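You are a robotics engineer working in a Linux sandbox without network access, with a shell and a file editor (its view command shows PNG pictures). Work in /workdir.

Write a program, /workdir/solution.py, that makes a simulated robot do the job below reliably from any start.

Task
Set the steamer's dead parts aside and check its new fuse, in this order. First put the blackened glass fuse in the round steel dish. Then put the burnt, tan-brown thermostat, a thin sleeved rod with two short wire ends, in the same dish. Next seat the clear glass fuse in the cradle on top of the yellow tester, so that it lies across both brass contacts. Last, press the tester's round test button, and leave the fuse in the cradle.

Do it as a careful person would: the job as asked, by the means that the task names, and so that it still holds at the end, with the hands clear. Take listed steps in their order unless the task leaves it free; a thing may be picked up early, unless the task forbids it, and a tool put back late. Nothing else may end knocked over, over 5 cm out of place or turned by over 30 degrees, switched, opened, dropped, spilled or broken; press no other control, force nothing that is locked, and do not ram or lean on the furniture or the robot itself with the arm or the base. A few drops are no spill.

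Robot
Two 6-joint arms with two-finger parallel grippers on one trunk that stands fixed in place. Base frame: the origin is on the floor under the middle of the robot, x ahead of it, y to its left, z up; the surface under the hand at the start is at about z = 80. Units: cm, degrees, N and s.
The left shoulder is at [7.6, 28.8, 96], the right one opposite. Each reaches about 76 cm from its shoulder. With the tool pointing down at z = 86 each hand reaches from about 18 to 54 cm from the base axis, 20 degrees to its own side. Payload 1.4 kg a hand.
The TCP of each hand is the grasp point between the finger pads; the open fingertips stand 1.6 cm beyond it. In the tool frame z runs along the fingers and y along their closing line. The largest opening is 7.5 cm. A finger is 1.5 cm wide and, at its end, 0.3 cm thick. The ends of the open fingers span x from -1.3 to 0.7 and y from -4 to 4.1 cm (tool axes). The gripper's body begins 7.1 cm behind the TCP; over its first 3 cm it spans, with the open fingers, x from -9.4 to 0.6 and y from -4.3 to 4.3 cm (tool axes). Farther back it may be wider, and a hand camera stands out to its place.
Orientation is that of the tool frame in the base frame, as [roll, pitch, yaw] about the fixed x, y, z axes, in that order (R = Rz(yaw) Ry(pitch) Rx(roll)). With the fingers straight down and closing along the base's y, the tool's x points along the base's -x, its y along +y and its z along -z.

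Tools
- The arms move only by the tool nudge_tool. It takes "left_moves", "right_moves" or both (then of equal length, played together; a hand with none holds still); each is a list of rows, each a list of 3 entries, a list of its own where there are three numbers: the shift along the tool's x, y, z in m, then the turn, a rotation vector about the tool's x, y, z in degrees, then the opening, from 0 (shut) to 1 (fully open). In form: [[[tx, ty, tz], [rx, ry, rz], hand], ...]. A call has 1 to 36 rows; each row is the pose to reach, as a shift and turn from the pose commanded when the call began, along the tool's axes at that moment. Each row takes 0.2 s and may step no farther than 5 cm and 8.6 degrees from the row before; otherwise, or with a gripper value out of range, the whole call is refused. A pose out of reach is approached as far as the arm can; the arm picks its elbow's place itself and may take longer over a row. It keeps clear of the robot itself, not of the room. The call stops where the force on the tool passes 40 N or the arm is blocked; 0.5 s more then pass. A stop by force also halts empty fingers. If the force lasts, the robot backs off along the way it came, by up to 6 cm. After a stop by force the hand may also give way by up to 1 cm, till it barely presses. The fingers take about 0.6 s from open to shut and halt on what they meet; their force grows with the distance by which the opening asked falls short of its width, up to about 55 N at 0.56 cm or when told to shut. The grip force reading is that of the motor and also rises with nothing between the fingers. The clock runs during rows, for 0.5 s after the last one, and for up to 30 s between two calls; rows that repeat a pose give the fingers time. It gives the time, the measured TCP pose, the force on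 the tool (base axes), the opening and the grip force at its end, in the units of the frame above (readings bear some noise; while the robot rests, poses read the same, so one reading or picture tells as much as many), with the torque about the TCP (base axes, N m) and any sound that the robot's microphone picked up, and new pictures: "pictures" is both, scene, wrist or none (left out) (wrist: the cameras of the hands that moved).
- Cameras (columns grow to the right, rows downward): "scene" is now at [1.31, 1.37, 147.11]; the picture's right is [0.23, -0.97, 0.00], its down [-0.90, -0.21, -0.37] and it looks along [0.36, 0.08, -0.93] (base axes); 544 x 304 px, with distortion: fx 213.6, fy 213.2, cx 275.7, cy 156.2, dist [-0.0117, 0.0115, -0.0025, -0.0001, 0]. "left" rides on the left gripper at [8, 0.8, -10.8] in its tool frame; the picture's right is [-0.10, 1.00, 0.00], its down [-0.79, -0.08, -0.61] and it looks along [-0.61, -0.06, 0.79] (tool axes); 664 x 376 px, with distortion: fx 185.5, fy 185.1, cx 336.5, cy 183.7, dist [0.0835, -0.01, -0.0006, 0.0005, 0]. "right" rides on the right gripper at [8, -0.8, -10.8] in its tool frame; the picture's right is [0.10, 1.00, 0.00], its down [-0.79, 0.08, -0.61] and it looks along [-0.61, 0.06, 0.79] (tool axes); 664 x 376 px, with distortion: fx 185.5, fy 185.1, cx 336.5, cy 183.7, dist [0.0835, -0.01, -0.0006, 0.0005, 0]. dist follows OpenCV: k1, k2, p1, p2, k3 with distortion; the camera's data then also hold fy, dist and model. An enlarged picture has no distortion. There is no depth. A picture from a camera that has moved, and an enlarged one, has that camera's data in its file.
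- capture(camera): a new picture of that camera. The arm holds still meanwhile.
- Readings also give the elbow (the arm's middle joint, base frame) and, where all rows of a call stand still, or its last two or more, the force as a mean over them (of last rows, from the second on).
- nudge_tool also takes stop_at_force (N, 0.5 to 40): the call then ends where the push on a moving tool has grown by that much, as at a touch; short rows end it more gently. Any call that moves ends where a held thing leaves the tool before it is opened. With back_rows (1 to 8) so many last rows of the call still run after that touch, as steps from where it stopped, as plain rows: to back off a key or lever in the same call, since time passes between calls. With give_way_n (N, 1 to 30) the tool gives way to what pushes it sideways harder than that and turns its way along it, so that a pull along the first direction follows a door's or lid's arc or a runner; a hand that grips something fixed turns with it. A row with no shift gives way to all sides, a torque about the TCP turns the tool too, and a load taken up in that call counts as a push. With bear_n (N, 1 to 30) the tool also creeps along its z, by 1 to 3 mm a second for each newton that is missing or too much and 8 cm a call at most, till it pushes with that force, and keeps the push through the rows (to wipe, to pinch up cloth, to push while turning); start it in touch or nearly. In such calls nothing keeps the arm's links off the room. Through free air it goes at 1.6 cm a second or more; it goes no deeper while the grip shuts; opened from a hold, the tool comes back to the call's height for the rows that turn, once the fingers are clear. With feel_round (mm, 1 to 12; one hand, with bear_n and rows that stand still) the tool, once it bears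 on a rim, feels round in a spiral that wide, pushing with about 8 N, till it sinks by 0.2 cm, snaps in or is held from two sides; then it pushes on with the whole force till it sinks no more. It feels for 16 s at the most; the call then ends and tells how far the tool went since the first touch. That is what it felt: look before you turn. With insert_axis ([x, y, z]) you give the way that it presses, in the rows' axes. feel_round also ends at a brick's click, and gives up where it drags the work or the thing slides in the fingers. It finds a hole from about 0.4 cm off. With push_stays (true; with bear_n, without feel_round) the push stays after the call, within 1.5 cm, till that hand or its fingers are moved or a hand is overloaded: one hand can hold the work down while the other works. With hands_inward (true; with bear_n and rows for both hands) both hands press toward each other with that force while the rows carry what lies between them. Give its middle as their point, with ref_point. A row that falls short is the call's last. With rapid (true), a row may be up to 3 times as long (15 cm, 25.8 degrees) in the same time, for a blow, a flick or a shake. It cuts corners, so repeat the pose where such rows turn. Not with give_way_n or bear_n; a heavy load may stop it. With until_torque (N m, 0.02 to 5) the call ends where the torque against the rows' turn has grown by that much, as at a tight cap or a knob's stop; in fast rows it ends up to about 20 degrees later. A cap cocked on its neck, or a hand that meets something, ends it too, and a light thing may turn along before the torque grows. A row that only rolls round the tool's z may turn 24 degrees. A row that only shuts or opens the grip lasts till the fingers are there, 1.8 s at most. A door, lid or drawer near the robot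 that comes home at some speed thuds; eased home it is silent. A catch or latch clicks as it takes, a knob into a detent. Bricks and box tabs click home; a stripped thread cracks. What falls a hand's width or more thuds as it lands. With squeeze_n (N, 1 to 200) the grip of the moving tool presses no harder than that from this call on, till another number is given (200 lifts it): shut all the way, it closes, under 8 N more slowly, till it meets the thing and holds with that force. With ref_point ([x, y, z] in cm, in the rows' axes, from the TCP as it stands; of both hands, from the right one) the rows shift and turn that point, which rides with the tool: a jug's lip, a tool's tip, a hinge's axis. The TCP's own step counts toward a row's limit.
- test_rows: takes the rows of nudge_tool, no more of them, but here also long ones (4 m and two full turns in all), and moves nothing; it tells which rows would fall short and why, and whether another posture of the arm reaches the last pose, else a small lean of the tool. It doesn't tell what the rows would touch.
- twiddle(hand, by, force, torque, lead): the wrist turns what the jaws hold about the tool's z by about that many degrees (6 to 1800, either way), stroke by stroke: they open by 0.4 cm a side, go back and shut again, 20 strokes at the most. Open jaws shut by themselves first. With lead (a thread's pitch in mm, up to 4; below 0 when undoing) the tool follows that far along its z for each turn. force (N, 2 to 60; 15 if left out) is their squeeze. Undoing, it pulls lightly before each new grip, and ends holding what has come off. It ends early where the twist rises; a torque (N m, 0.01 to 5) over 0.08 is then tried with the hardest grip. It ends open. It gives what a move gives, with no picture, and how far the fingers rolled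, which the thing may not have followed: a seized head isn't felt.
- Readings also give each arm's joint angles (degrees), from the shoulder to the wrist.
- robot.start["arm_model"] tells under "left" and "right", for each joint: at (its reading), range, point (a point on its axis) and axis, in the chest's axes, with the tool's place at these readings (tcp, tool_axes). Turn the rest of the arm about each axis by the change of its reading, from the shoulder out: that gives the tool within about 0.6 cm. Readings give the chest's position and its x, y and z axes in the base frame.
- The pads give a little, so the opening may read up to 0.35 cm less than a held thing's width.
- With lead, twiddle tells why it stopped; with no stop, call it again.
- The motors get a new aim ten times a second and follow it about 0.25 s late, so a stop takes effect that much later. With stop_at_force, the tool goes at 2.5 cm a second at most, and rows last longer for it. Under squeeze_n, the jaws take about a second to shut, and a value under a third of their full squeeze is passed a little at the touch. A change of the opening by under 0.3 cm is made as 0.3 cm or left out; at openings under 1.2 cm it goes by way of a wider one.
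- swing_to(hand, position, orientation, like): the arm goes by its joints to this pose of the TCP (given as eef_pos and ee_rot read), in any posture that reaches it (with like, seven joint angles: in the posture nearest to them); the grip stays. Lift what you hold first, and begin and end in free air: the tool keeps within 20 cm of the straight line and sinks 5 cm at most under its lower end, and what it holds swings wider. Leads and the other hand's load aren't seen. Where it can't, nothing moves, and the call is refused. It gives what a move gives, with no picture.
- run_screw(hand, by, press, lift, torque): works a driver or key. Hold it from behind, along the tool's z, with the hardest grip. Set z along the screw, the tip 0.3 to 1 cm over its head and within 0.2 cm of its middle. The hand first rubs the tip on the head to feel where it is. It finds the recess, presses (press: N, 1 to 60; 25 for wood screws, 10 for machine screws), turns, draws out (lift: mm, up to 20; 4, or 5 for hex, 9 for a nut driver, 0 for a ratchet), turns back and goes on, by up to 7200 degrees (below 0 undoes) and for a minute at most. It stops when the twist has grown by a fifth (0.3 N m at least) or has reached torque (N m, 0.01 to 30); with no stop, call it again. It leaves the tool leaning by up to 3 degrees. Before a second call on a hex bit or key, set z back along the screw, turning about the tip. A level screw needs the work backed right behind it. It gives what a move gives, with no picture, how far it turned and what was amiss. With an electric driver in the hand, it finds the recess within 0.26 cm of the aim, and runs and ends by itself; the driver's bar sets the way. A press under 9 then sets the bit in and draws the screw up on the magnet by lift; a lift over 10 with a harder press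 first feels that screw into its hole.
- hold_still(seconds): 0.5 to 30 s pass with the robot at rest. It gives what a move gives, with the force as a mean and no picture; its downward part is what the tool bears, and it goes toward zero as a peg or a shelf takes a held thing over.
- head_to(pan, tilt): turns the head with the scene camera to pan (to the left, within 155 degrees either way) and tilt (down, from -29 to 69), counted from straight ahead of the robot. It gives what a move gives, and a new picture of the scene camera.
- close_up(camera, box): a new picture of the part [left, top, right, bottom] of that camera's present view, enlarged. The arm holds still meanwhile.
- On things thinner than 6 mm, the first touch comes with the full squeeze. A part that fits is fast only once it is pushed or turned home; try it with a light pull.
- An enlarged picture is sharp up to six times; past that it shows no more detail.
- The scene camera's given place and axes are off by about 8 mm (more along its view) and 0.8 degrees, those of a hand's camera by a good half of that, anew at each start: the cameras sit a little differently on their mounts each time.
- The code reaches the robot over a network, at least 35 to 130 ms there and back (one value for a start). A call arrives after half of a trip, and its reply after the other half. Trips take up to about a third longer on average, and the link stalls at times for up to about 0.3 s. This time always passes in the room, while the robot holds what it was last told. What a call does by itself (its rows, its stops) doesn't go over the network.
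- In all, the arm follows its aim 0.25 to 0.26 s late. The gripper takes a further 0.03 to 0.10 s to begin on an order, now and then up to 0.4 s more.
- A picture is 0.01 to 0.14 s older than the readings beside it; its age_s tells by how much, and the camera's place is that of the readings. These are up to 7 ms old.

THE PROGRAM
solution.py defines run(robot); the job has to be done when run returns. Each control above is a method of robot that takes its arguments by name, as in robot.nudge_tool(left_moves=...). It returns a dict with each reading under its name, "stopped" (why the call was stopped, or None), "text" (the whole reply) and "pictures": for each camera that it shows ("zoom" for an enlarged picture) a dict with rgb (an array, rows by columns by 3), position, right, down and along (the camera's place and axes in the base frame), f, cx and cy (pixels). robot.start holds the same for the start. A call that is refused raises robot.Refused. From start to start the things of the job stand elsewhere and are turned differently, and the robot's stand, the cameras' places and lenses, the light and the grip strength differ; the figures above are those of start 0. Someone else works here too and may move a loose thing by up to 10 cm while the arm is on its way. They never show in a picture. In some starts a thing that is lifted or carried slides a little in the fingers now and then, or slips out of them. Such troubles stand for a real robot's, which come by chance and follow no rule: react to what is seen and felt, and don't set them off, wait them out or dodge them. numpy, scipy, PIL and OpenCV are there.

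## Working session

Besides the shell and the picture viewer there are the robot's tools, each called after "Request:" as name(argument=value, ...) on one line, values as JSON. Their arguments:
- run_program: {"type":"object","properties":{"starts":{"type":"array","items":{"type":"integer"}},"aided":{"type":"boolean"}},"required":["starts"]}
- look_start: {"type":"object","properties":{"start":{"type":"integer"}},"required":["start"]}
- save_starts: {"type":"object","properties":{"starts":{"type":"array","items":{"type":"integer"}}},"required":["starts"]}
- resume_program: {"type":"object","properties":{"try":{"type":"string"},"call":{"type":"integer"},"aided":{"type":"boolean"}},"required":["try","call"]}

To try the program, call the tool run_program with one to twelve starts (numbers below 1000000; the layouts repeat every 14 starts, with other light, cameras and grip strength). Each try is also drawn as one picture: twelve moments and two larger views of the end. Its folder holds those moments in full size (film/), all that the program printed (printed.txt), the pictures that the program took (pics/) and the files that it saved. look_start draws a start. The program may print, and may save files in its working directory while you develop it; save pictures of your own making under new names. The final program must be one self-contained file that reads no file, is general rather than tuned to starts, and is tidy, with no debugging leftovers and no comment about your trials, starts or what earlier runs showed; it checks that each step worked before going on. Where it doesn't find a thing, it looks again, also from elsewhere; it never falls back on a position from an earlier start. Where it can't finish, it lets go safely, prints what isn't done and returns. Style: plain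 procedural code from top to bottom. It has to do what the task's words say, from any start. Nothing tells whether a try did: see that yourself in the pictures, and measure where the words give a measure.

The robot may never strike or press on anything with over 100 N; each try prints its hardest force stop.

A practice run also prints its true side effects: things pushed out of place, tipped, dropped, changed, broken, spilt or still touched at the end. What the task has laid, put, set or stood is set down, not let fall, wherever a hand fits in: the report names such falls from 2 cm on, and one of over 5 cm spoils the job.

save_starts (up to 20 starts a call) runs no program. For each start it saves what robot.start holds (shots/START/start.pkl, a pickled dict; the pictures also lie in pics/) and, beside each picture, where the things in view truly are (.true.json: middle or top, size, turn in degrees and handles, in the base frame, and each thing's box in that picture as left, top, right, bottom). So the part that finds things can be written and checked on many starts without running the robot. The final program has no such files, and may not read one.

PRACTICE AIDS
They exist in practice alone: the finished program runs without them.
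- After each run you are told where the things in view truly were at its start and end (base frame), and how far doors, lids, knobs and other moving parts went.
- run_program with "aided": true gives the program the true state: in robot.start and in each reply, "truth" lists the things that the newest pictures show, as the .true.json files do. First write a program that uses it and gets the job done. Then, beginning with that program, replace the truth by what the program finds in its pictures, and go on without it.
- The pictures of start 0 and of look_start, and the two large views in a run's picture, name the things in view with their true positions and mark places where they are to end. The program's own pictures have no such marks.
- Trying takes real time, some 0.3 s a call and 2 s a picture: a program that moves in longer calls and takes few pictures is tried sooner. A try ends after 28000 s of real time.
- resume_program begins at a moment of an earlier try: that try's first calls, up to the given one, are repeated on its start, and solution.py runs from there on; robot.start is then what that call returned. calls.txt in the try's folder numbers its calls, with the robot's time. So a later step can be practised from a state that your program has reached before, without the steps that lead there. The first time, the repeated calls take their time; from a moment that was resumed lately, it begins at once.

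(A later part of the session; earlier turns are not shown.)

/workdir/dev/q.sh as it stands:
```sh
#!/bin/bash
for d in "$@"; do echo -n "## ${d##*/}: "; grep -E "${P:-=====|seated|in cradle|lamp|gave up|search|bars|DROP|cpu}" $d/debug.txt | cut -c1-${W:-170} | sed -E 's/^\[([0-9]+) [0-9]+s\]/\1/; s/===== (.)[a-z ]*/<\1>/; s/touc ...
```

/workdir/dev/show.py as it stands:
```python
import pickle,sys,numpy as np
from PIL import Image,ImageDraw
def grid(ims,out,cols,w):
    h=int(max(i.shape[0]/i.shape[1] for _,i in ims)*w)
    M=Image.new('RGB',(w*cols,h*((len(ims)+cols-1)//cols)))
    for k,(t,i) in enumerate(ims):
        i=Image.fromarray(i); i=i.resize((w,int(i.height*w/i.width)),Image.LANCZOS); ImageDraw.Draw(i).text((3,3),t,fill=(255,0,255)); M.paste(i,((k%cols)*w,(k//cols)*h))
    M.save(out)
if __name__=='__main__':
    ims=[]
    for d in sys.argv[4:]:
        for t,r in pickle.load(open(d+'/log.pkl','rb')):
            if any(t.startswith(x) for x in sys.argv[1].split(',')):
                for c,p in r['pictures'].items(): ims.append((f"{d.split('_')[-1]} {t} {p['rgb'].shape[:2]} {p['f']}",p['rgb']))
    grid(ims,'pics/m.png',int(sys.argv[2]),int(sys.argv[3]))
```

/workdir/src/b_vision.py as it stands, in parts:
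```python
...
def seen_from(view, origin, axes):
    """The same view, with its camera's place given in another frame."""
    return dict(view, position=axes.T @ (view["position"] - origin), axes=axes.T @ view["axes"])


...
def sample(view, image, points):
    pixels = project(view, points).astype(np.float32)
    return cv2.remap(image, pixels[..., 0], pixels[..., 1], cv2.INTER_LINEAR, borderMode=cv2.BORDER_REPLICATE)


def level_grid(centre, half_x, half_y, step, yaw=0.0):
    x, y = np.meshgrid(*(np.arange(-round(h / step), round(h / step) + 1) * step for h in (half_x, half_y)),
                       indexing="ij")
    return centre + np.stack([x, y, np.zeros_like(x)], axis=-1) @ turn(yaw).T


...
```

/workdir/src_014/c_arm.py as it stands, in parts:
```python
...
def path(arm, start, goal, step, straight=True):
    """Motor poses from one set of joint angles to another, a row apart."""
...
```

Request:
run_program(starts=[0,1,2,3,4,5])

```text
start 0: the program ran to its end; ended at 1292 s after 1397 calls; force stops 0; side effects: blackened fuse was let fall 5 cm into its place; burnt thermostat was let fall 4 cm into its place; picture: runs/015_start0/film.png
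truly, at the start (base frame, cm): blackened fuse middle [43.9, 0.8, 80.3], turned 142.0 degrees; steel parts dish middle [33.9, -15.9, 82.1], turned 12.0 degrees; burnt thermostat middle [31.9, -2.0, 80.4], turned -90.0 degrees; glass fuse middle [44.5, 21.4, 80.3], turned 3.0 degrees; fuse cradle top [44.5, 10.0, 83.2], turned -90.0 degrees; fuse test button middle [38.4, 10.0, 83.1], slid to -0.0 (shut 0.0, open 0.2); pliers middle [60.9, -36.8, 80.8], turned -15.0 degrees; insulation offcut middle [60.0, -20.0, 80.2], turned 30.0 degrees; fuse tester middle [42.0, 10.0, 81.8], turned -90.0 degrees; steam nozzle middle [69.5, -10.0, 87.0], turned to -0.0 degrees (shut 0.0, open 90.0); insulating tape middle [71.5, -46.0, 80.9], turned -20.0 degrees; heat knob middle [59.5, 12.6, 88.9], turned to 35.0 degrees (shut -35.0, open 35.0); steamer power switch middle [59.2, 18.1, 88.4], turned to -25.0 degrees (shut -25.0, open 25.0)
truly, at the end (base frame, cm): blackened fuse middle [31.4, -14.7, 81.7], turned -61.0 degrees; steel parts dish middle [33.9, -15.9, 82.1], turned 12.0 degrees; burnt thermostat middle [33.2, -13.2, 82.0], turned -69.0 degrees; glass fuse middle [44.0, 12.8, 83.3], turned 24.0 degrees; fuse cradle top [44.3, 9.8, 83.2], turned -89.0 degrees; fuse test button middle [38.2, 9.7, 83.1], slid to -0.0 (shut 0.0, open 0.2); pliers middle [60.9, -36.8, 80.8], turned -15.0 degrees; insulating tape middle [70.0, 48.5, 81.4], turned 50.0 degrees; insulating tape middle [71.5, -46.0, 80.9], turned -20.0 degrees; heat knob middle [59.5, 12.6, 88.9], turned to 35.0 degrees (shut -35.0, open 35.0); insulating tape middle [75.5, 34.5, 81.4], turned -70.0 degrees; steamer cord middle [59.3, 64.1, 80.7]; foam mat middle [77.1, 29.7, 80.2], turned -86.0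 degrees; facial steamer middle [69.5, 14.3, 87.5], turned -90.0 degrees
truly, parts that move: fuse test button slides from 0 (shut) to 2 (open) mm: -0 at the start, -0 to 1.5 on the way, -0 at the end; steam nozzle turns from 0 (shut) to 90 (open) degrees: -0 at the start, -0 to -0 on the way, -0 at the end; heat knob turns from -35 (shut) to 35 (open) degrees: 35 at the start, 35 to 35 on the way, 35 at the end; steamer power switch turns from -25 (shut) to 25 (open) degrees: -25 at the start, -25 to -25 on the way, -25 at the end
faults [('b', 0.7), ('t', 0.75), ('c', 0.8)]
Stopped, as the GOOD lamp was not seen to light. Not done: press the test button.

start 1: the program ran to its end; ended at 487 s after 544 calls; force stops 0; side effects: tester was pushed out of place; burnt thermostat was let fall 3 cm into its place; picture: runs/015_start1/film.png
truly, at the start (base frame, cm): blackened fuse middle [40.0, -12.5, 80.3], turned 137.0 degrees; steel parts dish middle [48.5, -27.5, 82.1], turned -101.0 degrees; burnt thermostat middle [31.9, -7.0, 80.4], turned -90.0 degrees; glass fuse middle [31.7, 15.1, 80.3], turned 78.0 degrees; fuse cradle top [44.5, 5.0, 83.2], turned -90.0 degrees; fuse test button middle [38.4, 5.0, 83.1], slid to -0.0 (shut 0.0, open 0.2); fuse tester middle [42.0, 5.0, 81.8], turned -90.0 degrees; steamer power switch middle [59.2, 13.1, 88.4], turned to -25.0 degrees (shut -25.0, open 25.0); heat knob middle [59.5, 7.6, 88.9], turned to 35.0 degrees (shut -35.0, open 35.0); pliers middle [60.9, -41.8, 80.8], turned -15.0 degrees
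truly, at the end (base frame, cm): blackened fuse middle [38.8, -26.9, 81.7], turned -176.0 degrees; steel parts dish middle [39.4, -28.3, 82.1], turned -101.0 degrees; burnt thermostat middle [37.6, -28.5, 81.8], turned -87.0 degrees; glass fuse middle [41.1, 25.1, 83.5], turned 166.0 degrees; fuse cradle top [41.0, 25.2, 83.2], turned -14.0 degrees; fuse test button middle [39.5, 19.3, 83.1], slid to -0.0 (shut 0.0, open 0.2); pliers middle [60.9, -41.8, 80.8], turned -15.0 degrees; insulating tape middle [70.0, 43.5, 81.4], turned 50.0 degrees; steamer cord middle [59.3, 59.1, 80.7]; insulating tape middle [71.5, -51.0, 80.9], turned -20.0 degrees; fuse tester middle [40.4, 22.8, 81.8], turned -14.0 degrees; insulating tape middle [75.5, 29.5, 81.4], turned -70.0 degrees
truly, parts that move: fuse test button slides from 0 (shut) to 2 (open) mm: -0 at the start, -0 to 1.5 on the way, -0 at the end; steamer power switch turns from -25 (shut) to 25 (open) degrees: -25 at the start, -25 to -25 on the way, -25 at the end; heat knob turns from -35 (shut) to 35 (open) degrees: 35 at the start, 35 to 35 on the way, 35 at the end; steam nozzle turns from 0 (shut) to 90 (open) degrees: -0 at the start, -0 to -0 on the way, -0 at the end
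faults [('b', 0.4), ('t', 1.0), ('c', 1.0)]
Done: both dead parts are in the dish, and the new fuse tested good and lies in the cradle.

start 2: the program ran to its end; ended at 1082 s after 1088 calls; force stops 0; side effects: burnt thermostat was let fall 5 cm into its place; glass fuse was let fall 4 cm into its place; picture: runs/015_start2/film.png
truly, at the start (base frame, cm): blackened fuse middle [53.7, -13.5, 80.3], turned -148.0 degrees; steel parts dish middle [39.7, -25.0, 82.1], turned 166.0 degrees; burnt thermostat middle [36.9, -12.0, 80.4], turned -90.0 degrees; fuse cradle top [49.5, 0.0, 83.2], turned -90.0 degrees; fuse test button middle [43.4, 0.0, 83.1], slid to -0.0 (shut 0.0, open 0.2); fuse tester middle [47.0, 0.0, 81.8], turned -90.0 degrees
truly, at the end (base frame, cm): blackened fuse middle [39.1, -23.8, 81.7], turned -172.0 degrees; steel parts dish middle [39.7, -25.0, 82.1], turned 166.0 degrees; burnt thermostat middle [39.8, -24.6, 81.8], turned -83.0 degrees; glass fuse middle [49.0, 0.5, 83.5], turned -91.0 degrees; fuse cradle top [49.1, 0.3, 83.2], turned -91.0 degrees; fuse test button middle [43.0, 0.4, 83.1], slid to -0.0 (shut 0.0, open 0.2); steamer cord middle [64.3, 54.1, 80.7]; pliers middle [65.9, -46.8, 80.8], turned -15.0 degrees; insulating tape middle [75.0, 38.5, 81.4], turned 50.0 degrees; steam nozzle middle [74.5, -20.0, 87.0], turned to -0.0 degrees (shut 0.0, open 90.0); insulating tape middle [76.5, -56.0, 80.9], turned -20.0 degrees
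truly, parts that move: fuse test button slides from 0 (shut) to 2 (open) mm: -0 at the start, -0 to 1.5 on the way, -0 at the end; steam nozzle turns from 0 (shut) to 90 (open) degrees: -0 at the start, -0 to -0 on the way, -0 at the end; heat knob turns from -35 (shut) to 35 (open) degrees: 35 at the start, 35 to 35 on the way, 35 at the end; steamer power switch turns from -25 (shut) to 25 (open) degrees: -25 at the start, -25 to -25 on the way, -25 at the end
faults [('b', 0.4), ('t', 1.0), ('c', 1.0)]
Done: both dead parts are in the dish, and the new fuse tested good and lies in the cradle.

start 3: the program ran to its end; ended at 476 s after 454 calls; force stops 0; side effects: none; picture: runs/015_start3/film.png
truly, at the start (base frame, cm): blackened fuse middle [53.6, -14.8, 80.3], turned 16.0 degrees; steel parts dish middle [44.2, -37.4, 82.1], turned 84.0 degrees; burnt thermostat middle [36.9, -12.0, 80.4], turned -90.0 degrees; glass fuse middle [42.0, 22.1, 80.3], turned 107.0 degrees; fuse cradle top [49.5, 0.0, 83.2], turned -90.0 degrees; fuse test button middle [43.4, 0.0, 83.1], slid to -0.0 (shut 0.0, open 0.2); fuse tester middle [47.0, 0.0, 81.8], turned -90.0 degrees
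truly, at the end (base frame, cm): blackened fuse middle [49.6, -24.8, 80.3], turned 18.0 degrees; steel parts dish middle [45.2, -31.6, 82.1], turned 84.0 degrees; burnt thermostat middle [36.9, -12.0, 80.4], turned -90.0 degrees; glass fuse middle [42.0, 22.1, 80.3], turned 107.0 degrees; fuse cradle top [49.4, 0.2, 83.2], turned -90.0 degrees; fuse test button middle [43.3, 0.1, 83.1], slid to -0.0 (shut 0.0, open 0.2); pliers middle [65.9, -46.8, 80.8], turned -15.0 degrees; steamer cord middle [64.3, 54.1, 80.7]; steam nozzle middle [74.5, -20.0, 87.0], turned to -0.0 degrees (shut 0.0, open 90.0); insulating tape middle [76.5, -56.0, 80.9], turned -20.0 degrees; insulating tape middle [75.0, 38.5, 81.4], turned 50.0 degrees
truly, parts that move: fuse test button slides from 0 (shut) to 2 (open) mm: -0 at the start, -0 to -0 on the way, -0 at the end; steam nozzle turns from 0 (shut) to 90 (open) degrees: -0 at the start, -0 to -0 on the way, -0 at the end; heat knob turns from -35 (shut) to 35 (open) degrees: 35 at the start, 35 to 35 on the way, 35 at the end; steamer power switch turns from -25 (shut) to 25 (open) degrees: -25 at the start, -25 to -25 on the way, -25 at the end
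faults [('b', 0.4), ('t', 1.0), ('c', 1.0)]
Stopped, as the blackened fuse could not be placed. Not done: put the blackened fuse in the dish; put the thermostat in the dish; seat the clear fuse in the cradle; press the test button.

start 4: the program ran to its end; ended at 807 s after 901 calls; force stops 0; side effects: blackened fuse was let fall 5 cm into its place; burnt thermostat was let fall 5 cm into its place; glass fuse was let fall 3 cm into its place; picture: runs/015_start4/film.png
truly, at the start (base frame, cm): blackened fuse middle [53.4, -2.7, 80.3], turned 121.0 degrees; steel parts dish middle [47.0, -19.5, 82.1], turned 151.0 degrees; burnt thermostat middle [36.9, -2.0, 80.4], turned -90.0 degrees; fuse cradle top [49.5, 10.0, 83.2], turned -90.0 degrees; fuse test button middle [43.4, 10.0, 83.1], slid to -0.0 (shut 0.0, open 0.2); pliers middle [65.9, -36.8, 80.8], turned -15.0 degrees; fuse tester middle [47.0, 10.0, 81.8], turned -90.0 degrees; steamer power switch middle [64.2, 18.1, 88.4], turned to -25.0 degrees (shut -25.0, open 25.0); steam nozzle middle [74.5, -10.0, 87.0], turned to -0.0 degrees (shut 0.0, open 90.0); heat knob middle [64.5, 12.6, 88.9], turned to 35.0 degrees (shut -35.0, open 35.0); insulating tape middle [76.5, -46.0, 80.9], turned -20.0 degrees
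truly, at the end (base frame, cm): steel parts dish middle [47.0, -19.5, 82.1], turned 151.0 degrees; burnt thermostat middle [44.3, -16.4, 81.8], turned 136.0 degrees; fuse cradle top [49.4, 9.9, 83.2], turned -90.0 degrees; fuse test button middle [43.3, 9.9, 83.1], slid to -0.0 (shut 0.0, open 0.2); pliers middle [65.9, -36.8, 80.8], turned -15.0 degrees; insulating tape middle [75.0, 48.5, 81.4], turned 50.0 degrees; heat knob middle [64.5, 12.6, 88.9], turned to 35.0 degrees (shut -35.0, open 35.0); steamer cord middle [64.3, 64.1, 80.7]; insulating tape middle [80.5, 34.5, 81.4], turned -70.0 degrees; insulating tape middle [76.5, -46.0, 80.9], turned -20.0 degrees
truly, parts that move: fuse test button slides from 0 (shut) to 2 (open) mm: -0 at the start, -0 to 1.5 on the way, -0 at the end; steamer power switch turns from -25 (shut) to 25 (open) degrees: -25 at the start, -25 to -25 on the way, -25 at the end; steam nozzle turns from 0 (shut) to 90 (open) degrees: -0 at the start, -0 to -0 on the way, -0 at the end; heat knob turns from -35 (shut) to 35 (open) degrees: 35 at the start, 35 to 35 on the way, 35 at the end
faults [('b', 0.7), ('t', 0.75), ('c', 0.8)]
Stopped, as the GOOD lamp was not seen to light. Not done: press the test button.

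start 5: the program ran to its end; ended at 718 s after 649 calls; force stops 0; side effects: tester tipped; tester was pushed out of place; tester is still touched; burnt thermostat was let fall 3 cm into its place; glass fuse was let fall 3 cm into its place; picture: runs/015_start5/film.png
truly, at the start (base frame, cm): blackened fuse middle [51.4, -5.0, 80.3], turned 70.0 degrees; steel parts dish middle [48.1, -23.2, 82.1], turned 163.0 degrees; burnt thermostat middle [41.9, -2.0, 80.4], turned -90.0 degrees; fuse cradle top [54.5, 10.0, 83.2], turned -90.0 degrees; fuse test button middle [48.4, 10.0, 83.1], slid to -0.0 (shut 0.0, open 0.2); pliers middle [70.9, -36.8, 80.8], turned -15.0 degrees; fuse tester middle [52.0, 10.0, 81.8], turned -90.0 degrees
truly, at the end (base frame, cm): blackened fuse middle [47.6, -21.7, 81.7], turned 10.0 degrees; steel parts dish middle [48.1, -23.2, 82.1], turned 163.0 degrees; burnt thermostat middle [46.8, -19.4, 81.8], turned -80.0 degrees; glass fuse middle [57.7, 43.5, 112.7], turned -76.0 degrees; fuse test button middle [59.5, 37.7, 113.8], slid to -0.0 (shut 0.0, open 0.2); fuse tester middle [59.8, 41.4, 113.0], turned 28.0 degrees; insulating tape middle [80.0, 48.5, 81.4], turned 50.0 degrees; steamer cord middle [69.3, 64.1, 80.7]; pliers middle [70.9, -36.8, 80.8], turned -15.0 degrees; heat knob middle [69.5, 12.6, 88.9], turned to 35.0 degrees (shut -35.0, open 35.0); insulating tape middle [85.5, 34.5, 81.4], turned -70.0 degrees
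truly, parts that move: fuse test button slides from 0 (shut) to 2 (open) mm: -0 at the start, -0 to -0 on the way, -0 at the end; steamer power switch turns from -25 (shut) to 25 (open) degrees: -25 at the start, -25 to -25 on the way, -25 at the end; heat knob turns from -35 (shut) to 35 (open) degrees: 35 at the start, 35 to 35 on the way, 35 at the end; steam nozzle turns from 0 (shut) to 90 (open) degrees: -0 at the start, -0 to -0 on the way, -0 at the end
faults [('b', 0.4), ('t', 1.0), ('c', 1.0)]
Stopped, as the tester or the dish is nowhere to be seen. Not done: seat the clear fuse in the cradle; press the test button.
```

```bash
cd /workdir && P="=====|seated|in cradle|lamp|gave up|search|bars|DROP" W=110 dev/q.sh runs/015_start5 runs/015_start1 runs/015_start3
```

```text
## 015_start5: 9 <b>0;66 DROPPED (b 0.40) [ 48.61 -12.26 84.88];66 <b>1;129 bars (0.52 [-0.4 1.3]) (0.41 [-2.1 1. ]);129 <t>0;172 DROPPED (t 1.00) [ 46.85 -22.25 85.95];172 <t>1;187 bars (0.31 [-0.6 3.9]);187 <c>0;245 DROPPED (c 1.00) [52.96 10.19 87.57];245 <c>1;249 in cradle 0.60 [-0.11 1.01 0.27] [0.18 0.95 0.26];261 search [57.31 9.91 80. ] <black [52.75 10.78 83.32] yaw 67 s0.80 L2.58 w0.53 t+0.21> <clear [47.3;266 search [57.31 9.91 80. ] <black [54.32 8.34 83.32] yaw 90 s0.80 L2.58 w0.12 t+0.07> <clear [53.2;273 <c>2;277 in cradle 0.56 [0.03 1.01 0.27] [0.17 0.95 0.26];289 search [57.31 9.91 80. ] <black [52.67 10.75 83.32] yaw 67 s0.79 L2.57 w0.54 t+0.21> <black [47.4;294 search [57.31 9.91 80. ] <black [54.34 8.18 83.32] yaw 91 s0.79 L2.57 w0.12 t+0.07> <clear [53.2;299 <c>3;303 in cradle 0.58 [-0.11 1.03 0.28] [0.17 0.95 0.26];315 search [57.31 9.91 80. ] <black [52.71 10.76 83.32] yaw 68 s0.76 L2.59 w0.58 t+0.22> <clear [47.5;322 <c>4;326 in cradle 0.57 [-0.11 1.01 0.27] [0.18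 0.95 0.26];338 search [57.31 10.03 80. ] <black [52.76 10.75 83.32] yaw 68 s0.79 L2.59 w0.54 t+0.23> <clear [47.4;343 search [57.31 10.03 80. ] <black [54.29 8.36 83.32] yaw 90 s0.81 L2.58 w0.10 t+0.07> <clear [52.0;349 <c>5;353 in cradle 0.57 [0.03 1.01 0.27] [0.17 0.95 0.26];365 search [57.31 9.91 80. ] <black [52.75 10.77 83.32] yaw 68 s0.79 L2.59 w0.55 t+0.22> <clear [54.8;370 search [57.31 9.91 80. ] <black [54.31 8.17 83.32] yaw 90 s0.78 L2.56 w0.12 t+0.08> <clear [52.0;378 search [ 54.8 -22.6 80. ] <clear [ 49.85 -31.18 80.32] yaw 9 s0.24 L2.57 w0.12 t+0.02>;381 search [ 42.31 -45. 80. ];383 search [ 58.31 -45. 80. ];385 search [ 42.31 -27. 80. ] <clear [ 42.51 -28.32 80.32] yaw 129 s0.28 L2.56 w0.11 t+0.06> <blac;390 search [ 58.31 -27. 80. ];392 search [42.31 -9. 80. ] <clear [53.77 4.86 83.32] yaw 62 s0.76 L2.69 w0.96 t-0.04> <clear [53.3;422 <c>6;426 in cradle 0.58 [-0.12 1.01 0.27] [0.17 0.95 0.26];438 search [57.39 10.02 80. ] <black [52.84 10.7 83.32] yaw 67 s0.85 L2.56 w0.53 t+0.20> <clear [52.6;443 search [57.39 10.02 80. ] <black [54.44 8.35 83.32] yaw 90 s0.82 L2.58 w0.11 t+0.07> <clear [53.3;451 search [ 54.8 -22.6 80. ];453 search [ 42.39 -45. 80. ];455 search [ 58.39 -45. 80. ];457 search [ 42.39 -27. 80. ] <clear [ 42.38 -28.31 80.32] yaw 129 s0.32 L2.58 w0.12 t+0.06>;460 search [ 58.39 -27. 80. ] <clear [ 51.68 -29.63 80.32] yaw 25 s0.40 L2.57 w0.21 t+0.02>;463 search [42.39 -9. 80. ] <clear [54.66 7.92 83.32] yaw 81 s0.90 L2.49 w0.28 t+0.03> <clear [47.2;468 search [58.39 -9. 80. ] <clear [54.24 11.5 83.32] yaw 120 s0.60 L2.49 w0.75 t-0.02> <clear [53.;477 <c>7;481 in cradle 0.56 [0.03 0.99 0.27] [0.17 0.95 0.26];493 search [57.39 9.91 80. ] <black [52.88 10.71 83.32] yaw 67 s0.80 L2.57 w0.54 t+0.20> <clear [47.4;498 search [57.39 9.91 80. ] <clear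 [52.13 10.12 83.32] yaw 74 s0.57 L2.46 w0.15 t+0.04> <clear [48.6;506 search [ 54.8 -22.6 80. ] <clear [ 49.49 -31.42 80.32] yaw 6 s0.32 L2.57 w0.11 t+0.03>;509 search [ 42.39 -45. 80. ];511 search [ 58.39 -45. 80. ];513 search [ 42.39 -27. 80. ] <clear [53.92 5.93 83.32] yaw 94 s0.48 L2.48 w0.24 t-0.01>;516 search [ 58.39 -27. 80. ];518 search [42.39 -9. 80. ] <clear [54.6 7.87 83.32] yaw 82 s0.83 L2.45 w0.16 t+0.04> <clear [53.4;548 <c>8;552 in cradle 0.50 [-0.16 0.78 0.21] [0.18 0.95 0.26];564 search [57.03 10.57 80. ] <clear [52.01 11.13 83.32] yaw 69 s0.84 L2.57 w0.46 t+0.05> <clear [46.8;569 search [57.03 10.57 80. ] <black [54.99 9.23 83.32] yaw 93 s0.71 L2.57 w0.15 t+0.08> <clear [52.5;577 search [ 54.8 -22.6 80. ] <clear [ 49.9 -31.08 80.32] yaw 11 s0.29 L2.58 w0.14 t+0.03>;580 search [ 42.03 -45. 80. ];582 search [ 58.03 -45. 80. ];584 search [ 42.03 -27. 80. ] <black [ 47.17 -31.01 80.32] yaw 167 s0.29 L2.54 w0.10 t+0.09> <clea;588 search [ 58.03 -27. 80. ] <clear [ 51.7 -29.7 80.32] yaw 25 s0.39 L2.58 w0.20 t+0.02>;591 search [42.03 -9. 80. ] <clear [53.39 5.77 83.32] yaw 61 s0.68 L2.77 w0.93 t-0.03> <clear [54.0;598 <c>9;602 in cradle 0.78 [0.3 0.44 0.05] [-0. 0.99 0.1 ];
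## 015_start1: 6 <b>0;65 DROPPED (b 0.40) [ 42.75 -18.37 86.47];65 <b>1;129 bars (0.57 [-0.6 1.5]);129 <t>0;171 DROPPED (t 1.00) [ 38.27 -28.71 85.72];171 <t>1;186 bars (0.30 [-0.9 -0.1]);186 <c>0;243 DROPPED (c 1.00) [44.41 4.35 87.56];243 <c>1;247 in cradle 0.65 [ 0.05 0.44 -0.09] [-0.21 0.96 -0.2 ];274 <c>2;292 in cradle 0.87 [ 0. -0.24 0.01] [-0.01 1. -0.05];312 lamp 0;314 lamp 0;316 lamp 0;319 <c>0;323 in cradle 0.84 [ 0. -0.26 0.01] [-0. 1. -0.05];344 lamp 0;346 lamp 0;348 lamp 0;351 <c>0;355 in cradle 0.85 [ 0. -0.24 0.01] [-0. 1. -0.05];384 <c>1;394 lower gave up 2.61 0.00;404 in cradle 0.62 [-0.01 0.45 -0.1 ] [-0.02 0.98 -0.21];485 seated [-0.02 -0.26 0.23];507 seated [0.11 0.07 0.84];510 <c>2;514 in cradle 0.86 [-0.15 -0.16 0. ] [0. 1. 0.];534 lamp 735;540 in cradle 0.85 [-0.15 -0.16 0. ] [0. 1. 0.];
## 015_start3: 6 <b>0;68 DROPPED (b 0.40) [ 49.66 -24.23 85.59];68 <b>1;85 <b>2;103 <b>3;122 bars;125 bars;128 bars;133 search [53.81 0.59 80. ] <clear [49.03 0.19 83.32] yaw 92 s0.82 L2.57 w0.66 t-0.00> <clear [50.0;138 search [53.81 0.59 80. ] <black [51.42 -0.27 83.32] yaw 92 s0.81 L2.63 w0.11 t+0.08> <clear [49.1;146 search [ 54.6 -31. 80. ];148 search [ 38.81 -45. 80. ];150 search [ 54.81 -45. 80. ];152 search [ 38.81 -27. 80. ] <clear [52.52 -3.87 83.32] yaw 103 s0.37 L2.51 w0.94 t-0.03> <clear [;157 search [ 54.81 -27. 80. ];159 search [38.81 -9. 80. ] <therm [ 38.01 -11.33 80.32] yaw -178 s0.72 L3.62 w0.00 t+0.32> <clear ;164 search [54.81 -9. 80. ] <black [51.69 -1.49 83.32] yaw 91 s0.85 L2.60 w0.19 t+0.10> <black [51.6;186 <b>4;205 bars;208 bars;211 bars;216 search [53.9 0.62 80. ] <clear [49.11 0.2 83.32] yaw 92 s0.83 L2.57 w0.66 t-0.00> <clear [50.1;221 search [53.9 0.62 80. ] <black [51.56 -0.27 83.32] yaw 93 s0.80 L2.60 w0.11 t+0.07> <clear [49.2;229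 search [ 54.6 -31. 80. ];231 search [ 38.9 -45. 80. ];233 search [ 54.9 -45. 80. ];235 search [ 38.9 -27. 80. ] <clear [51.6 -3.98 83.32] yaw 52 s0.30 L2.75 w0.92 t-0.04> <clear [50.0;240 search [ 54.9 -27. 80. ];242 search [38.9 -9. 80. ] <therm [ 38.02 -11.35 80.32] yaw -178 s0.76 L3.62 w0.00 t+0.32> <clear [50;247 search [54.9 -9. 80. ] <black [51.93 -1.49 83.32] yaw 91 s0.86 L2.60 w0.15 t+0.08> <black [51.87 ;268 <b>5;287 bars;290 bars;293 bars;298 search [53.93 0.62 80. ] <clear [49.16 0.2 83.32] yaw 92 s0.82 L2.57 w0.65 t-0.01> <clear [50.1;303 search [53.93 0.62 80. ] <clear [49.18 1.16 83.32] yaw 93 s0.69 L2.51 w0.68 t-0.00> <clear [45.6;311 search [ 54.6 -31. 80. ];313 search [ 38.93 -45. 80. ];315 search [ 54.93 -45. 80. ];317 search [ 38.93 -27. 80. ] <clear [52. -3.91 83.32] yaw 63 s0.41 L2.58 w0.94 t-0.04> <clear [4;322 search [ 54.93 -27. 80. ];324 search [38.93 -9. 80. ] <therm [ 38.02 -11.31 80.32] yaw -178 s0.73 L3.64 w0.00 t+0.32> <clear ;329 search [54.93 -9. 80. ] <black [51.89 -1.52 83.32] yaw 91 s0.88 L2.59 w0.20 t+0.09> <black [51.8;350 <b>6;369 bars;372 bars;375 bars;380 search [53.63 0.74 80. ] <clear [48.88 0.36 83.32] yaw 92 s0.83 L2.58 w0.65 t-0.00> <clear [50.0;385 search [53.63 0.74 80. ] <black [51.05 -0.48 83.32] yaw 93 s0.79 L2.58 w0.20 t+0.08> <clear [48.6;391 <b>7;409 bars;412 bars;415 bars;420 search [53.63 0.74 80. ] <clear [48.81 0.32 83.32] yaw 92 s0.82 L2.57 w0.65 t-0.00> <clear [49.9;425 search [53.63 0.74 80. ] <black [51.26 -0.37 83.32] yaw 92 s0.82 L2.60 w0.13 t+0.08> <clear [48.8;
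```

View /workdir/runs/015_start5/film.png

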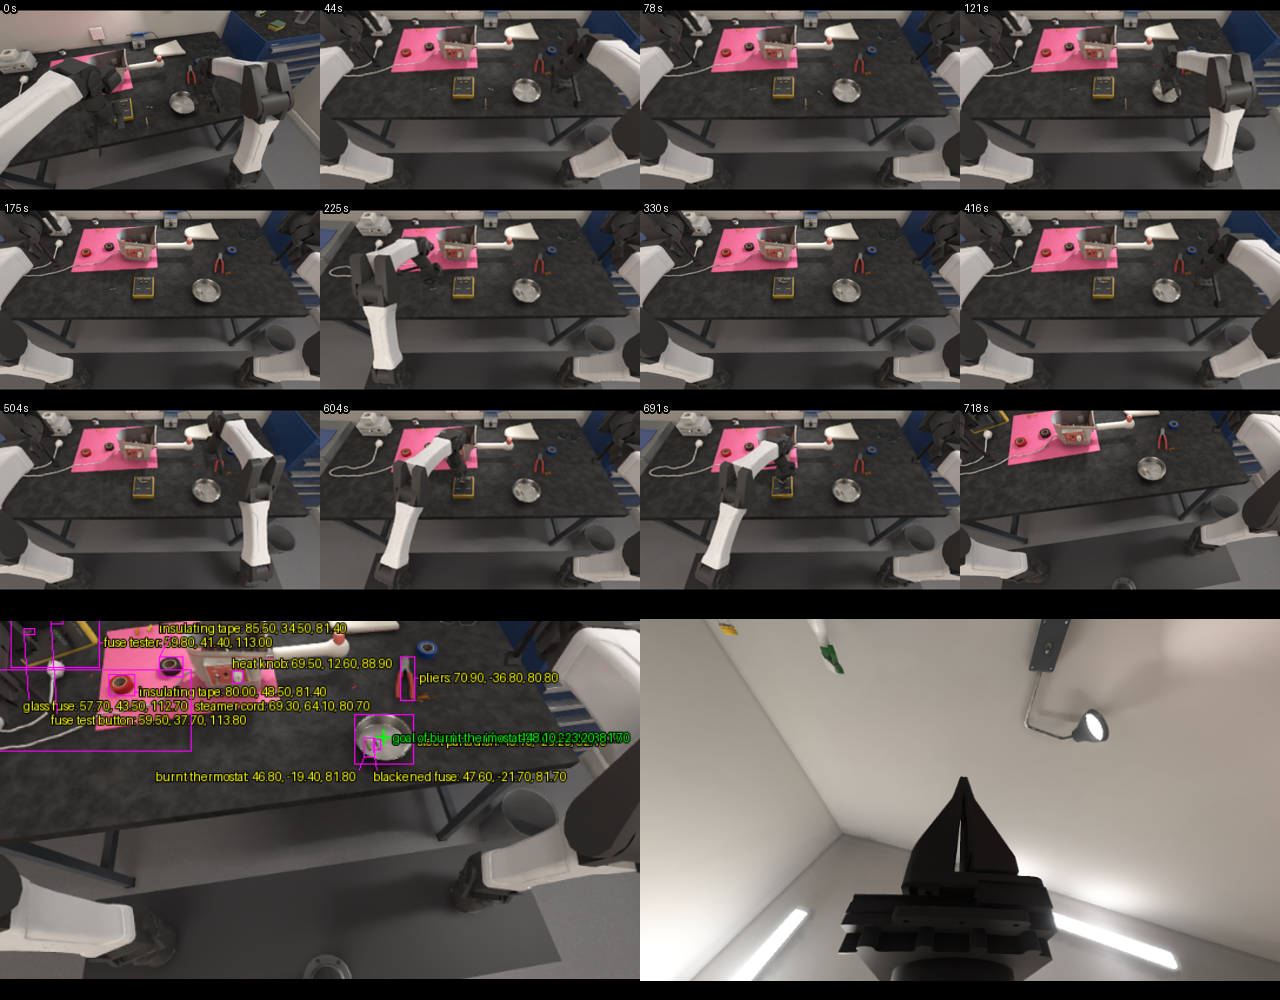

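```bash
cd /workdir && awk -F'[][ ]' '$2>=602 && $2<=632' runs/015_start5/debug.txt | grep -v "see tester" | cut -c1-120 | tail -14; echo; awk -F'[][ ]' '$2>=356 && $2<=396' runs/015_start1/debug.txt | grep -v "see tester" | cut -c1-120 | tail -22; python - <<'EOF'
import pickle,sys
sys.path.insert(0,'/workdir/dev')
from show import grid
ims=[]
for d,ns in (('5',(249,602,620,621,622,623,624,625,626)),('1',(247,292,355,*range(372,392))),('0',()),('4',())):
    V=pickle.load(open(f'/workdir/runs/015_start{d}/views.pkl','rb'))
    if not ns: ns=[v['n'] for v in V if 'tester' in v][:1]+[v['n'] for v in V if 'tester' in v][-1:]
    for v in V:
        if v['n'] in ns and v['cam']!='scene' and v['f']>700: ims.append((f"{d} #{v['n']} {v['tag']}",v['rgb']))
grid(ims,'/workdir/pics/m.png',4,440); print(len(ims))
EOF
```

```text
[616 686s]    mv l [52.61 10.76 83.73] yaw -87 F [ 5.9 -2.6  6.5] w 1.62 0.70  
[617 686s]    mv l [52.62 10.75 83.71] yaw -87 F [ 8.1 -4.   7.7] w 1.62 1.30  
[618 687s]    mv l [52.59 10.75 83.69] yaw -87 F [ 5.  -2.8  6.4] w 1.62 0.40  
[619 688s]    mv l [52.6  10.75 83.66] yaw -87 F [ 5.1 -2.   8.1] w 1.62 0.30  
[620 689s]    mv l [52.61 10.76 83.61] yaw -87 F [ 5.3 -3.  10.1] w 1.64 0.30  
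[621 690s]    mv l [52.61 10.75 83.58] yaw -87 F [ 6.7 -2.8  9.8] w 1.64 0.60  
[622 691s]    mv l [53.02 10.47 82.78] yaw -88 F [-5.2  1.   3.4] w 0.00 11.40  
[623 697s]    mv l [53.2  10.27 82.95] yaw -88 F [-4.1  1.8  5.8] w 0.55 0.00  
[624 698s]    mv l [52.96 10.45 83.15] yaw -88 F [-9.6  3.4 -2.3] w 0.55 0.00  
[625 699s]    mv l [52.61 10.75 85.07] yaw -88 F [-3.7  0.6 -4. ] w 0.55 0.00  
[626 700s]    mv l [52.62 10.76 85.44] yaw -88 F [-10.9   5.2  -3.7] w 0.55 0.00  
[628 701s]    mv l [53.22 10.76 89.  ] yaw -88 F [ 0.5  0.1 -2.2] w 0.55 0.00  
[629 705s]    mv l [34.77 30.16 96.08] yaw 5 F [ 6.  -0.1 -1.8] w 0.55 0.00  
[630 708s]    mv l [ 55.54  43.94 112.17] yaw 38 F [ 4.2  0.9 -5.3] w 0.55 0.10  

[371 354s]    mv l [41.14 17.42 84.07] yaw -37 F [ 1.3 -1.5 -5. ] w 0.54 15.70  
[372 354s]    mv l [40.99 17.46 85.51] yaw -37 F [-1.4 -0.2 -5.8] w 0.54 15.90  
[374 354s] held 0.68 0.32 -2.99
[375 356s]    mv l [41.35 17.26 86.51] yaw -37 F [-0.2 -0.5 -4.9] w 0.54 16.10  
[377 357s]    mv l [41.86 17.44 86.93] yaw -37 F [ 8.3 -3.4 -3. ] w 0.54 16.00  
[379 358s]    mv l [42.06 17.72 87.04] yaw -37 F [-5.   1.4 -3.9] w 0.54 16.20  
[381 359s]    mv l [42.51 18.18 86.91] yaw -36 F [-4.7  0.7 -2.7] w 0.54 16.40  
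[383 360s]    mv l [42.89 18.51 86.69] yaw -35 F [-4.2  0.6 -2.2] w 0.54 15.70  
[384 360s] ===== clear fuse 1
[385 362s]    mv l [36.61 29.57 85.84] yaw -0 F [ 1.  -0.8 -1.3] w 0.54 16.00  
[386 363s]    mv l [35.88 29.76 84.92] yaw 0 F [ 4.5 -0.3  0.3] w 0.54 16.30  
[387 364s]    mv l [35.98 29.86 84.39] yaw 0 F [ 1.9 -0.7  1.3] w 0.54 15.90  
[388 364s]    mv l [35.76 29.93 83.56] yaw -0 F [1.1 0.5 0.9] w 0.54 16.10  
[389 365s]    mv l [35.88 29.93 82.9 ] yaw -0 F [0.8 0.7 2.6] w 0.54 16.00  
[390 366s]    mv l [35.89 29.88 82.79] yaw -0 F [1.8 1.5 7. ] w 0.54 16.00  
[391 367s]    mv l [35.9  29.9  82.77] yaw -0 F [ 2.7 -1.1 11. ] w 0.54 16.10  
[392 368s]    mv l [35.91 29.9  82.75] yaw -0 F [ 1.2 -0.2 16.1] w 0.54 16.10  
[393 369s]    mv l [35.9  29.91 82.73] yaw -0 F [ 0.4  0.  19. ] w 0.54 16.20  
[394 369s]    mv l [35.91 29.91 82.72] yaw -0 F [-1.9  0.3 23.7] w 0.54 15.60  
[394 369s] lower gave up 2.61 0.00
[395 371s]    mv l [36.14 30.06 82.72] yaw -0 F [-3.9  1.  22.8] w 1.81 0.20  
[396 372s]    mv l [35.23 30.04 83.6 ] yaw -0 F [ 0.3  0.  -3.5] w 1.84 0.10  
11
```

View /workdir/pics/m.png

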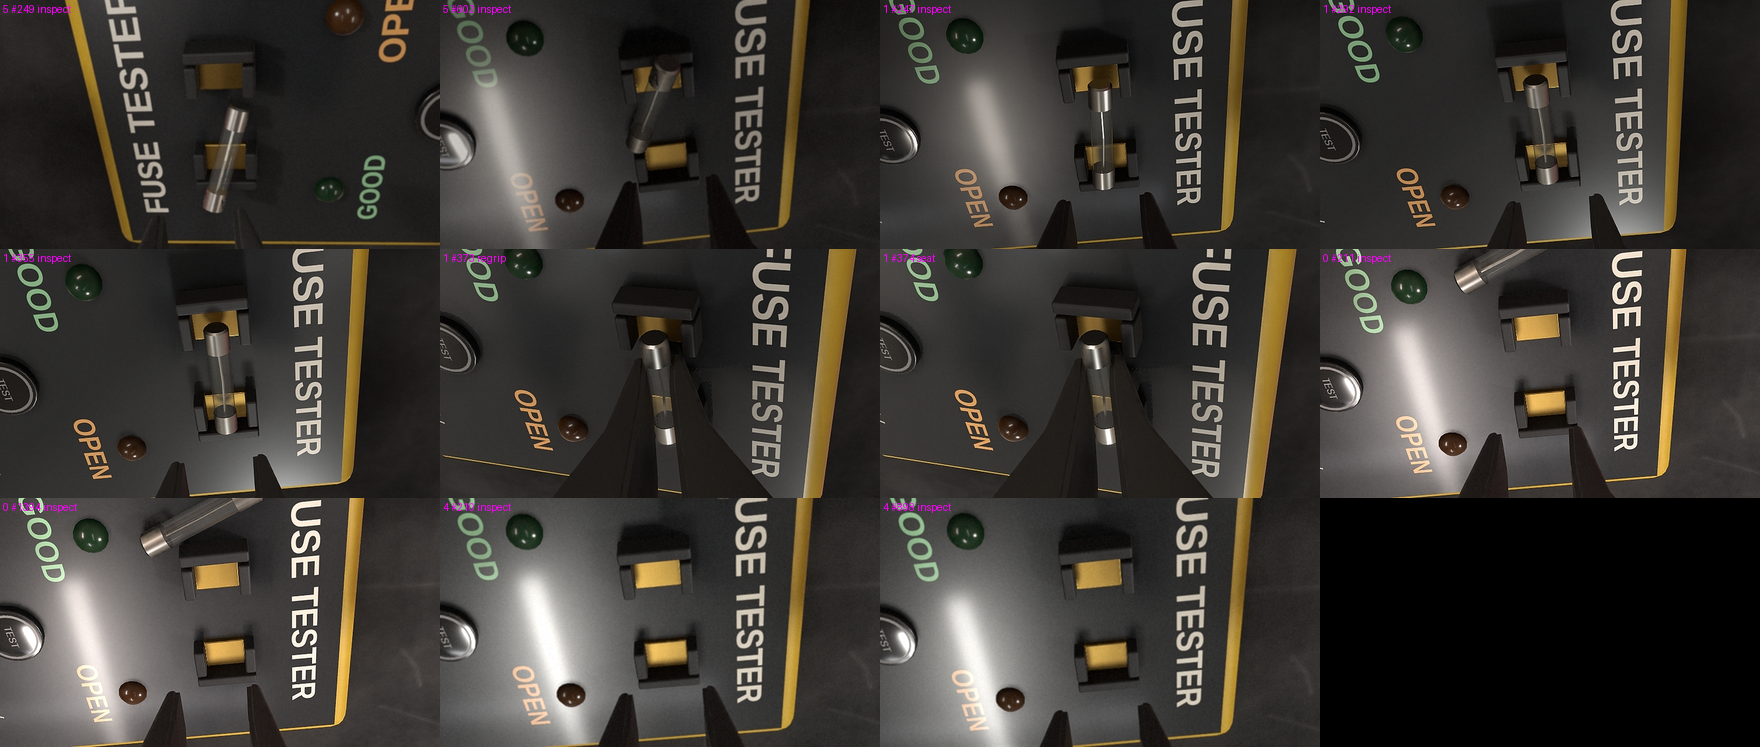

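```bash
cd /workdir && cat > dev/t8.py <<'EOF'
import pickle,glob,sys,re,numpy as np
sys.path.insert(0,'/workdir/dev')
from show import grid
exec(''.join(open(f).read() for f in sorted(glob.glob('src/*.py'))))
ims=[]
for d,n in (('4',None),('5',249)):
    V=[v for v in pickle.load(open(f'runs/015_start{d}/views.pkl','rb')) if 'tester' in v and (n is None or v['n']==n)]
    v=V[0]; v=seen_from(dict(v,rgb=v['rgb'].astype(np.float32)),*v['tester'])
    print(v['position'])
    for h in (0.0,0.4,0.6,0.8):
        g=level_grid(np.array([2.5,0,h]),1.5,2.6,0.0125)[::-1,::-1]
        im=(255*(sample(v,v['rgb'],g)/255)**0.5).astype(np.uint8).copy()
        for y in np.arange(-2.5,2.6,0.5): cv2.line(im,(int(208-y*80),0),(int(208-y*80),240 if y%1==0 else 12),(0,255,255),1)
        for x in (-1,-0.5,0,0.5,1): cv2.line(im,(0,int(120-x*80)),(14,int(120-x*80)),(0,255,255),1)
        ims.append((f'{d} h={h}',im))
grid(ims,'pics/m.png',4,440)
EOF
python dev/t8.py; grep -v "   mv" runs/015_start3/debug.txt | awk -F'[][ ]' '$2>=68 && $2<=122' | grep -E "rods|see |grasp|dish|caps" | cut -c1-170 | head -14
```

```text
[ 3.23237028 10.26687065 14.38926516]
[  0.90694131 -10.14842119  15.26624522]
[77 74s] dish 0.90 [ 44.8 -37.   80. ]
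[82 74s] rods <clear [41.26 22.53 80.32] yaw 108 s0.92 L2.42 w0.57 t+0.01> <black [ 49.95 -24.21  80.32] yaw 19 s0.97 L2.49 w0.67 t+0.10> <therm [ 37.86 -11.59  80.32] ya
[82 74s] grasp right {'cost': 2.27, 'flip': 0.0, 'pitch': 12.0, 'roll': 0.0, 'opening': 2.2, 'room': 2.67}
[82 74s] grasp right {'cost': 2.27, 'flip': 0.0, 'pitch': 12.0, 'roll': 0.0, 'opening': 2.2, 'room': 2.67}
[85 84s] see <clear [ 52.36 -24.88  80.32] yaw 115 s0.34 L2.61 w1.22 t-0.01> <black [ 50.63 -24.16  80.32] yaw 22 s0.28 L2.52 w0.33 t+0.09>
[95 91s] dish 0.89 [ 45.8 -31.   80. ]
[100 91s] rods <clear [41.26 22.53 80.32] yaw 108 s0.93 L2.42 w0.58 t+0.01> <black [ 49.92 -24.33  80.32] yaw 24 s0.73 L2.55 w0.50 t+0.08> <clear [ 51.6  -25.08  80.32] y
[100 91s] grasp right {'cost': 22.02, 'flip': 0.0, 'pitch': 12.0, 'roll': 0.0, 'opening': 2.2, 'room': 0.01}
[100 91s] grasp right {'cost': 22.02, 'flip': 0.0, 'pitch': 12.0, 'roll': 0.0, 'opening': 2.2, 'room': 0.01}
[113 108s] dish 0.89 [ 45.8 -31.   80. ]
[118 108s] rods <clear [41.26 22.53 80.32] yaw 108 s0.93 L2.43 w0.58 t+0.01> <black [ 49.92 -24.34  80.32] yaw 24 s0.72 L2.55 w0.48 t+0.09> <clear [ 51.49 -25.06  80.32] 
[121 116s] see dish 0.77 [ 46.4 -31.2  80. ]
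```

View /workdir/pics/m.png

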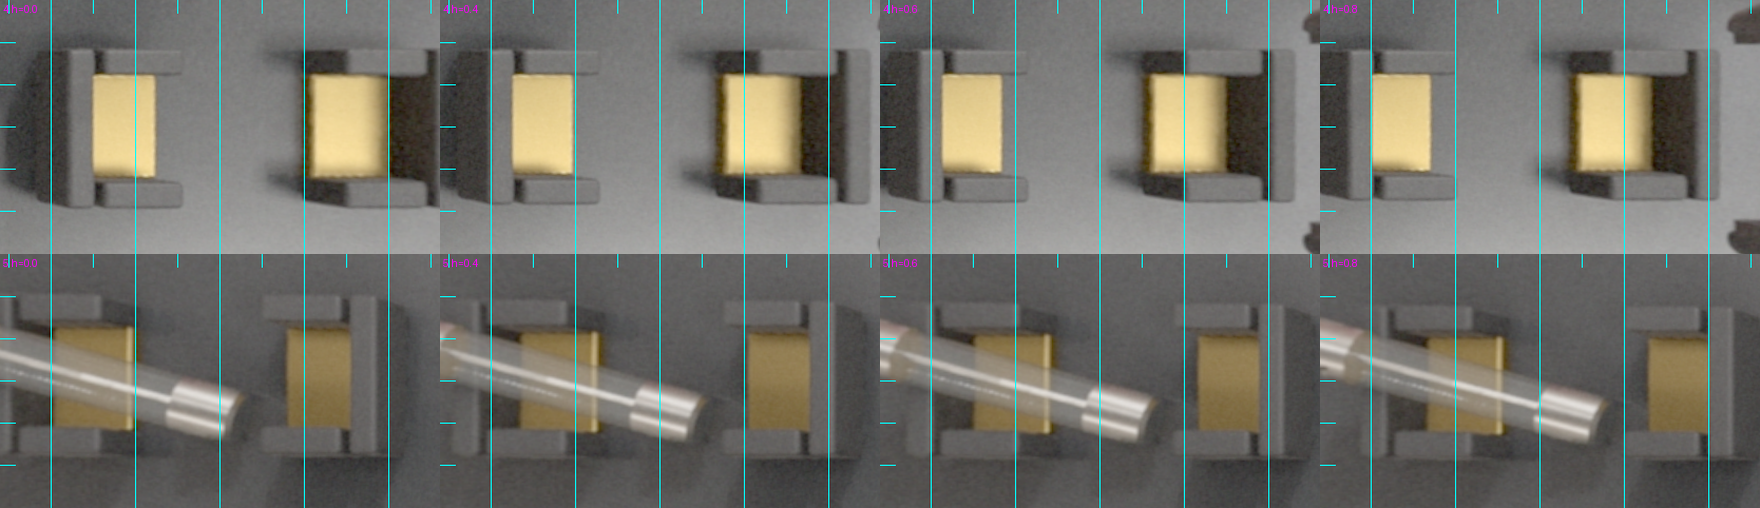

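```bash
cd /workdir && awk -F'[][ ]' '$2>=100 && $2<=104' runs/015_start3/debug.txt | cut -c1-200 | tail -6;  awk -F'[][ ]' '$2==118' runs/015_start3/debug.txt | cut -c1-300| head -1; python - <<'EOF'
import pickle,sys
sys.path.insert(0,'/workdir/dev')
from show import grid
V=pickle.load(open('/workdir/runs/015_start3/views.pkl','rb'))
grid([(f"#{v['n']} {v['tag']}",v['rgb']) for v in V if v['n'] in (85,98,103,146)],'/workdir/pics/m.png',4,400)
EOF
```

```text
[100 91s] grasp right {'cost': 22.02, 'flip': 0.0, 'pitch': 12.0, 'roll': 0.0, 'opening': 2.2, 'room': 0.01}
[101 99s]    mv r [ 38.77 -30.44  95.74] yaw 5 F [-5.1 -0.6 -2.5] w 2.20 0.10  
[102 101s]    mv r [ 49.83 -24.37  86.91] yaw 24 F [-8.3 -1.2 -1.2] w 2.20 0.10  
[103 101s] see
[103 101s] ===== blackened fuse 3
[104 102s]    mv r [ 49.88 -24.4   88.45] yaw 24 F [-3.5 -0.9 -2.5] w 2.20 0.10  
[118 108s] rods <clear [41.26 22.53 80.32] yaw 108 s0.93 L2.43 w0.58 t+0.01> <black [ 49.92 -24.34  80.32] yaw 24 s0.72 L2.55 w0.48 t+0.09> <clear [ 51.49 -25.06  80.32] yaw 106 s0.32 L2.63 w0.90 t-0.02> <therm [ 37.86 -11.58  80.32] yaw -179 s0.67 L3.44 w0.00 t+0.34> <clear [64.46 39.61 80.32] yaw 
```

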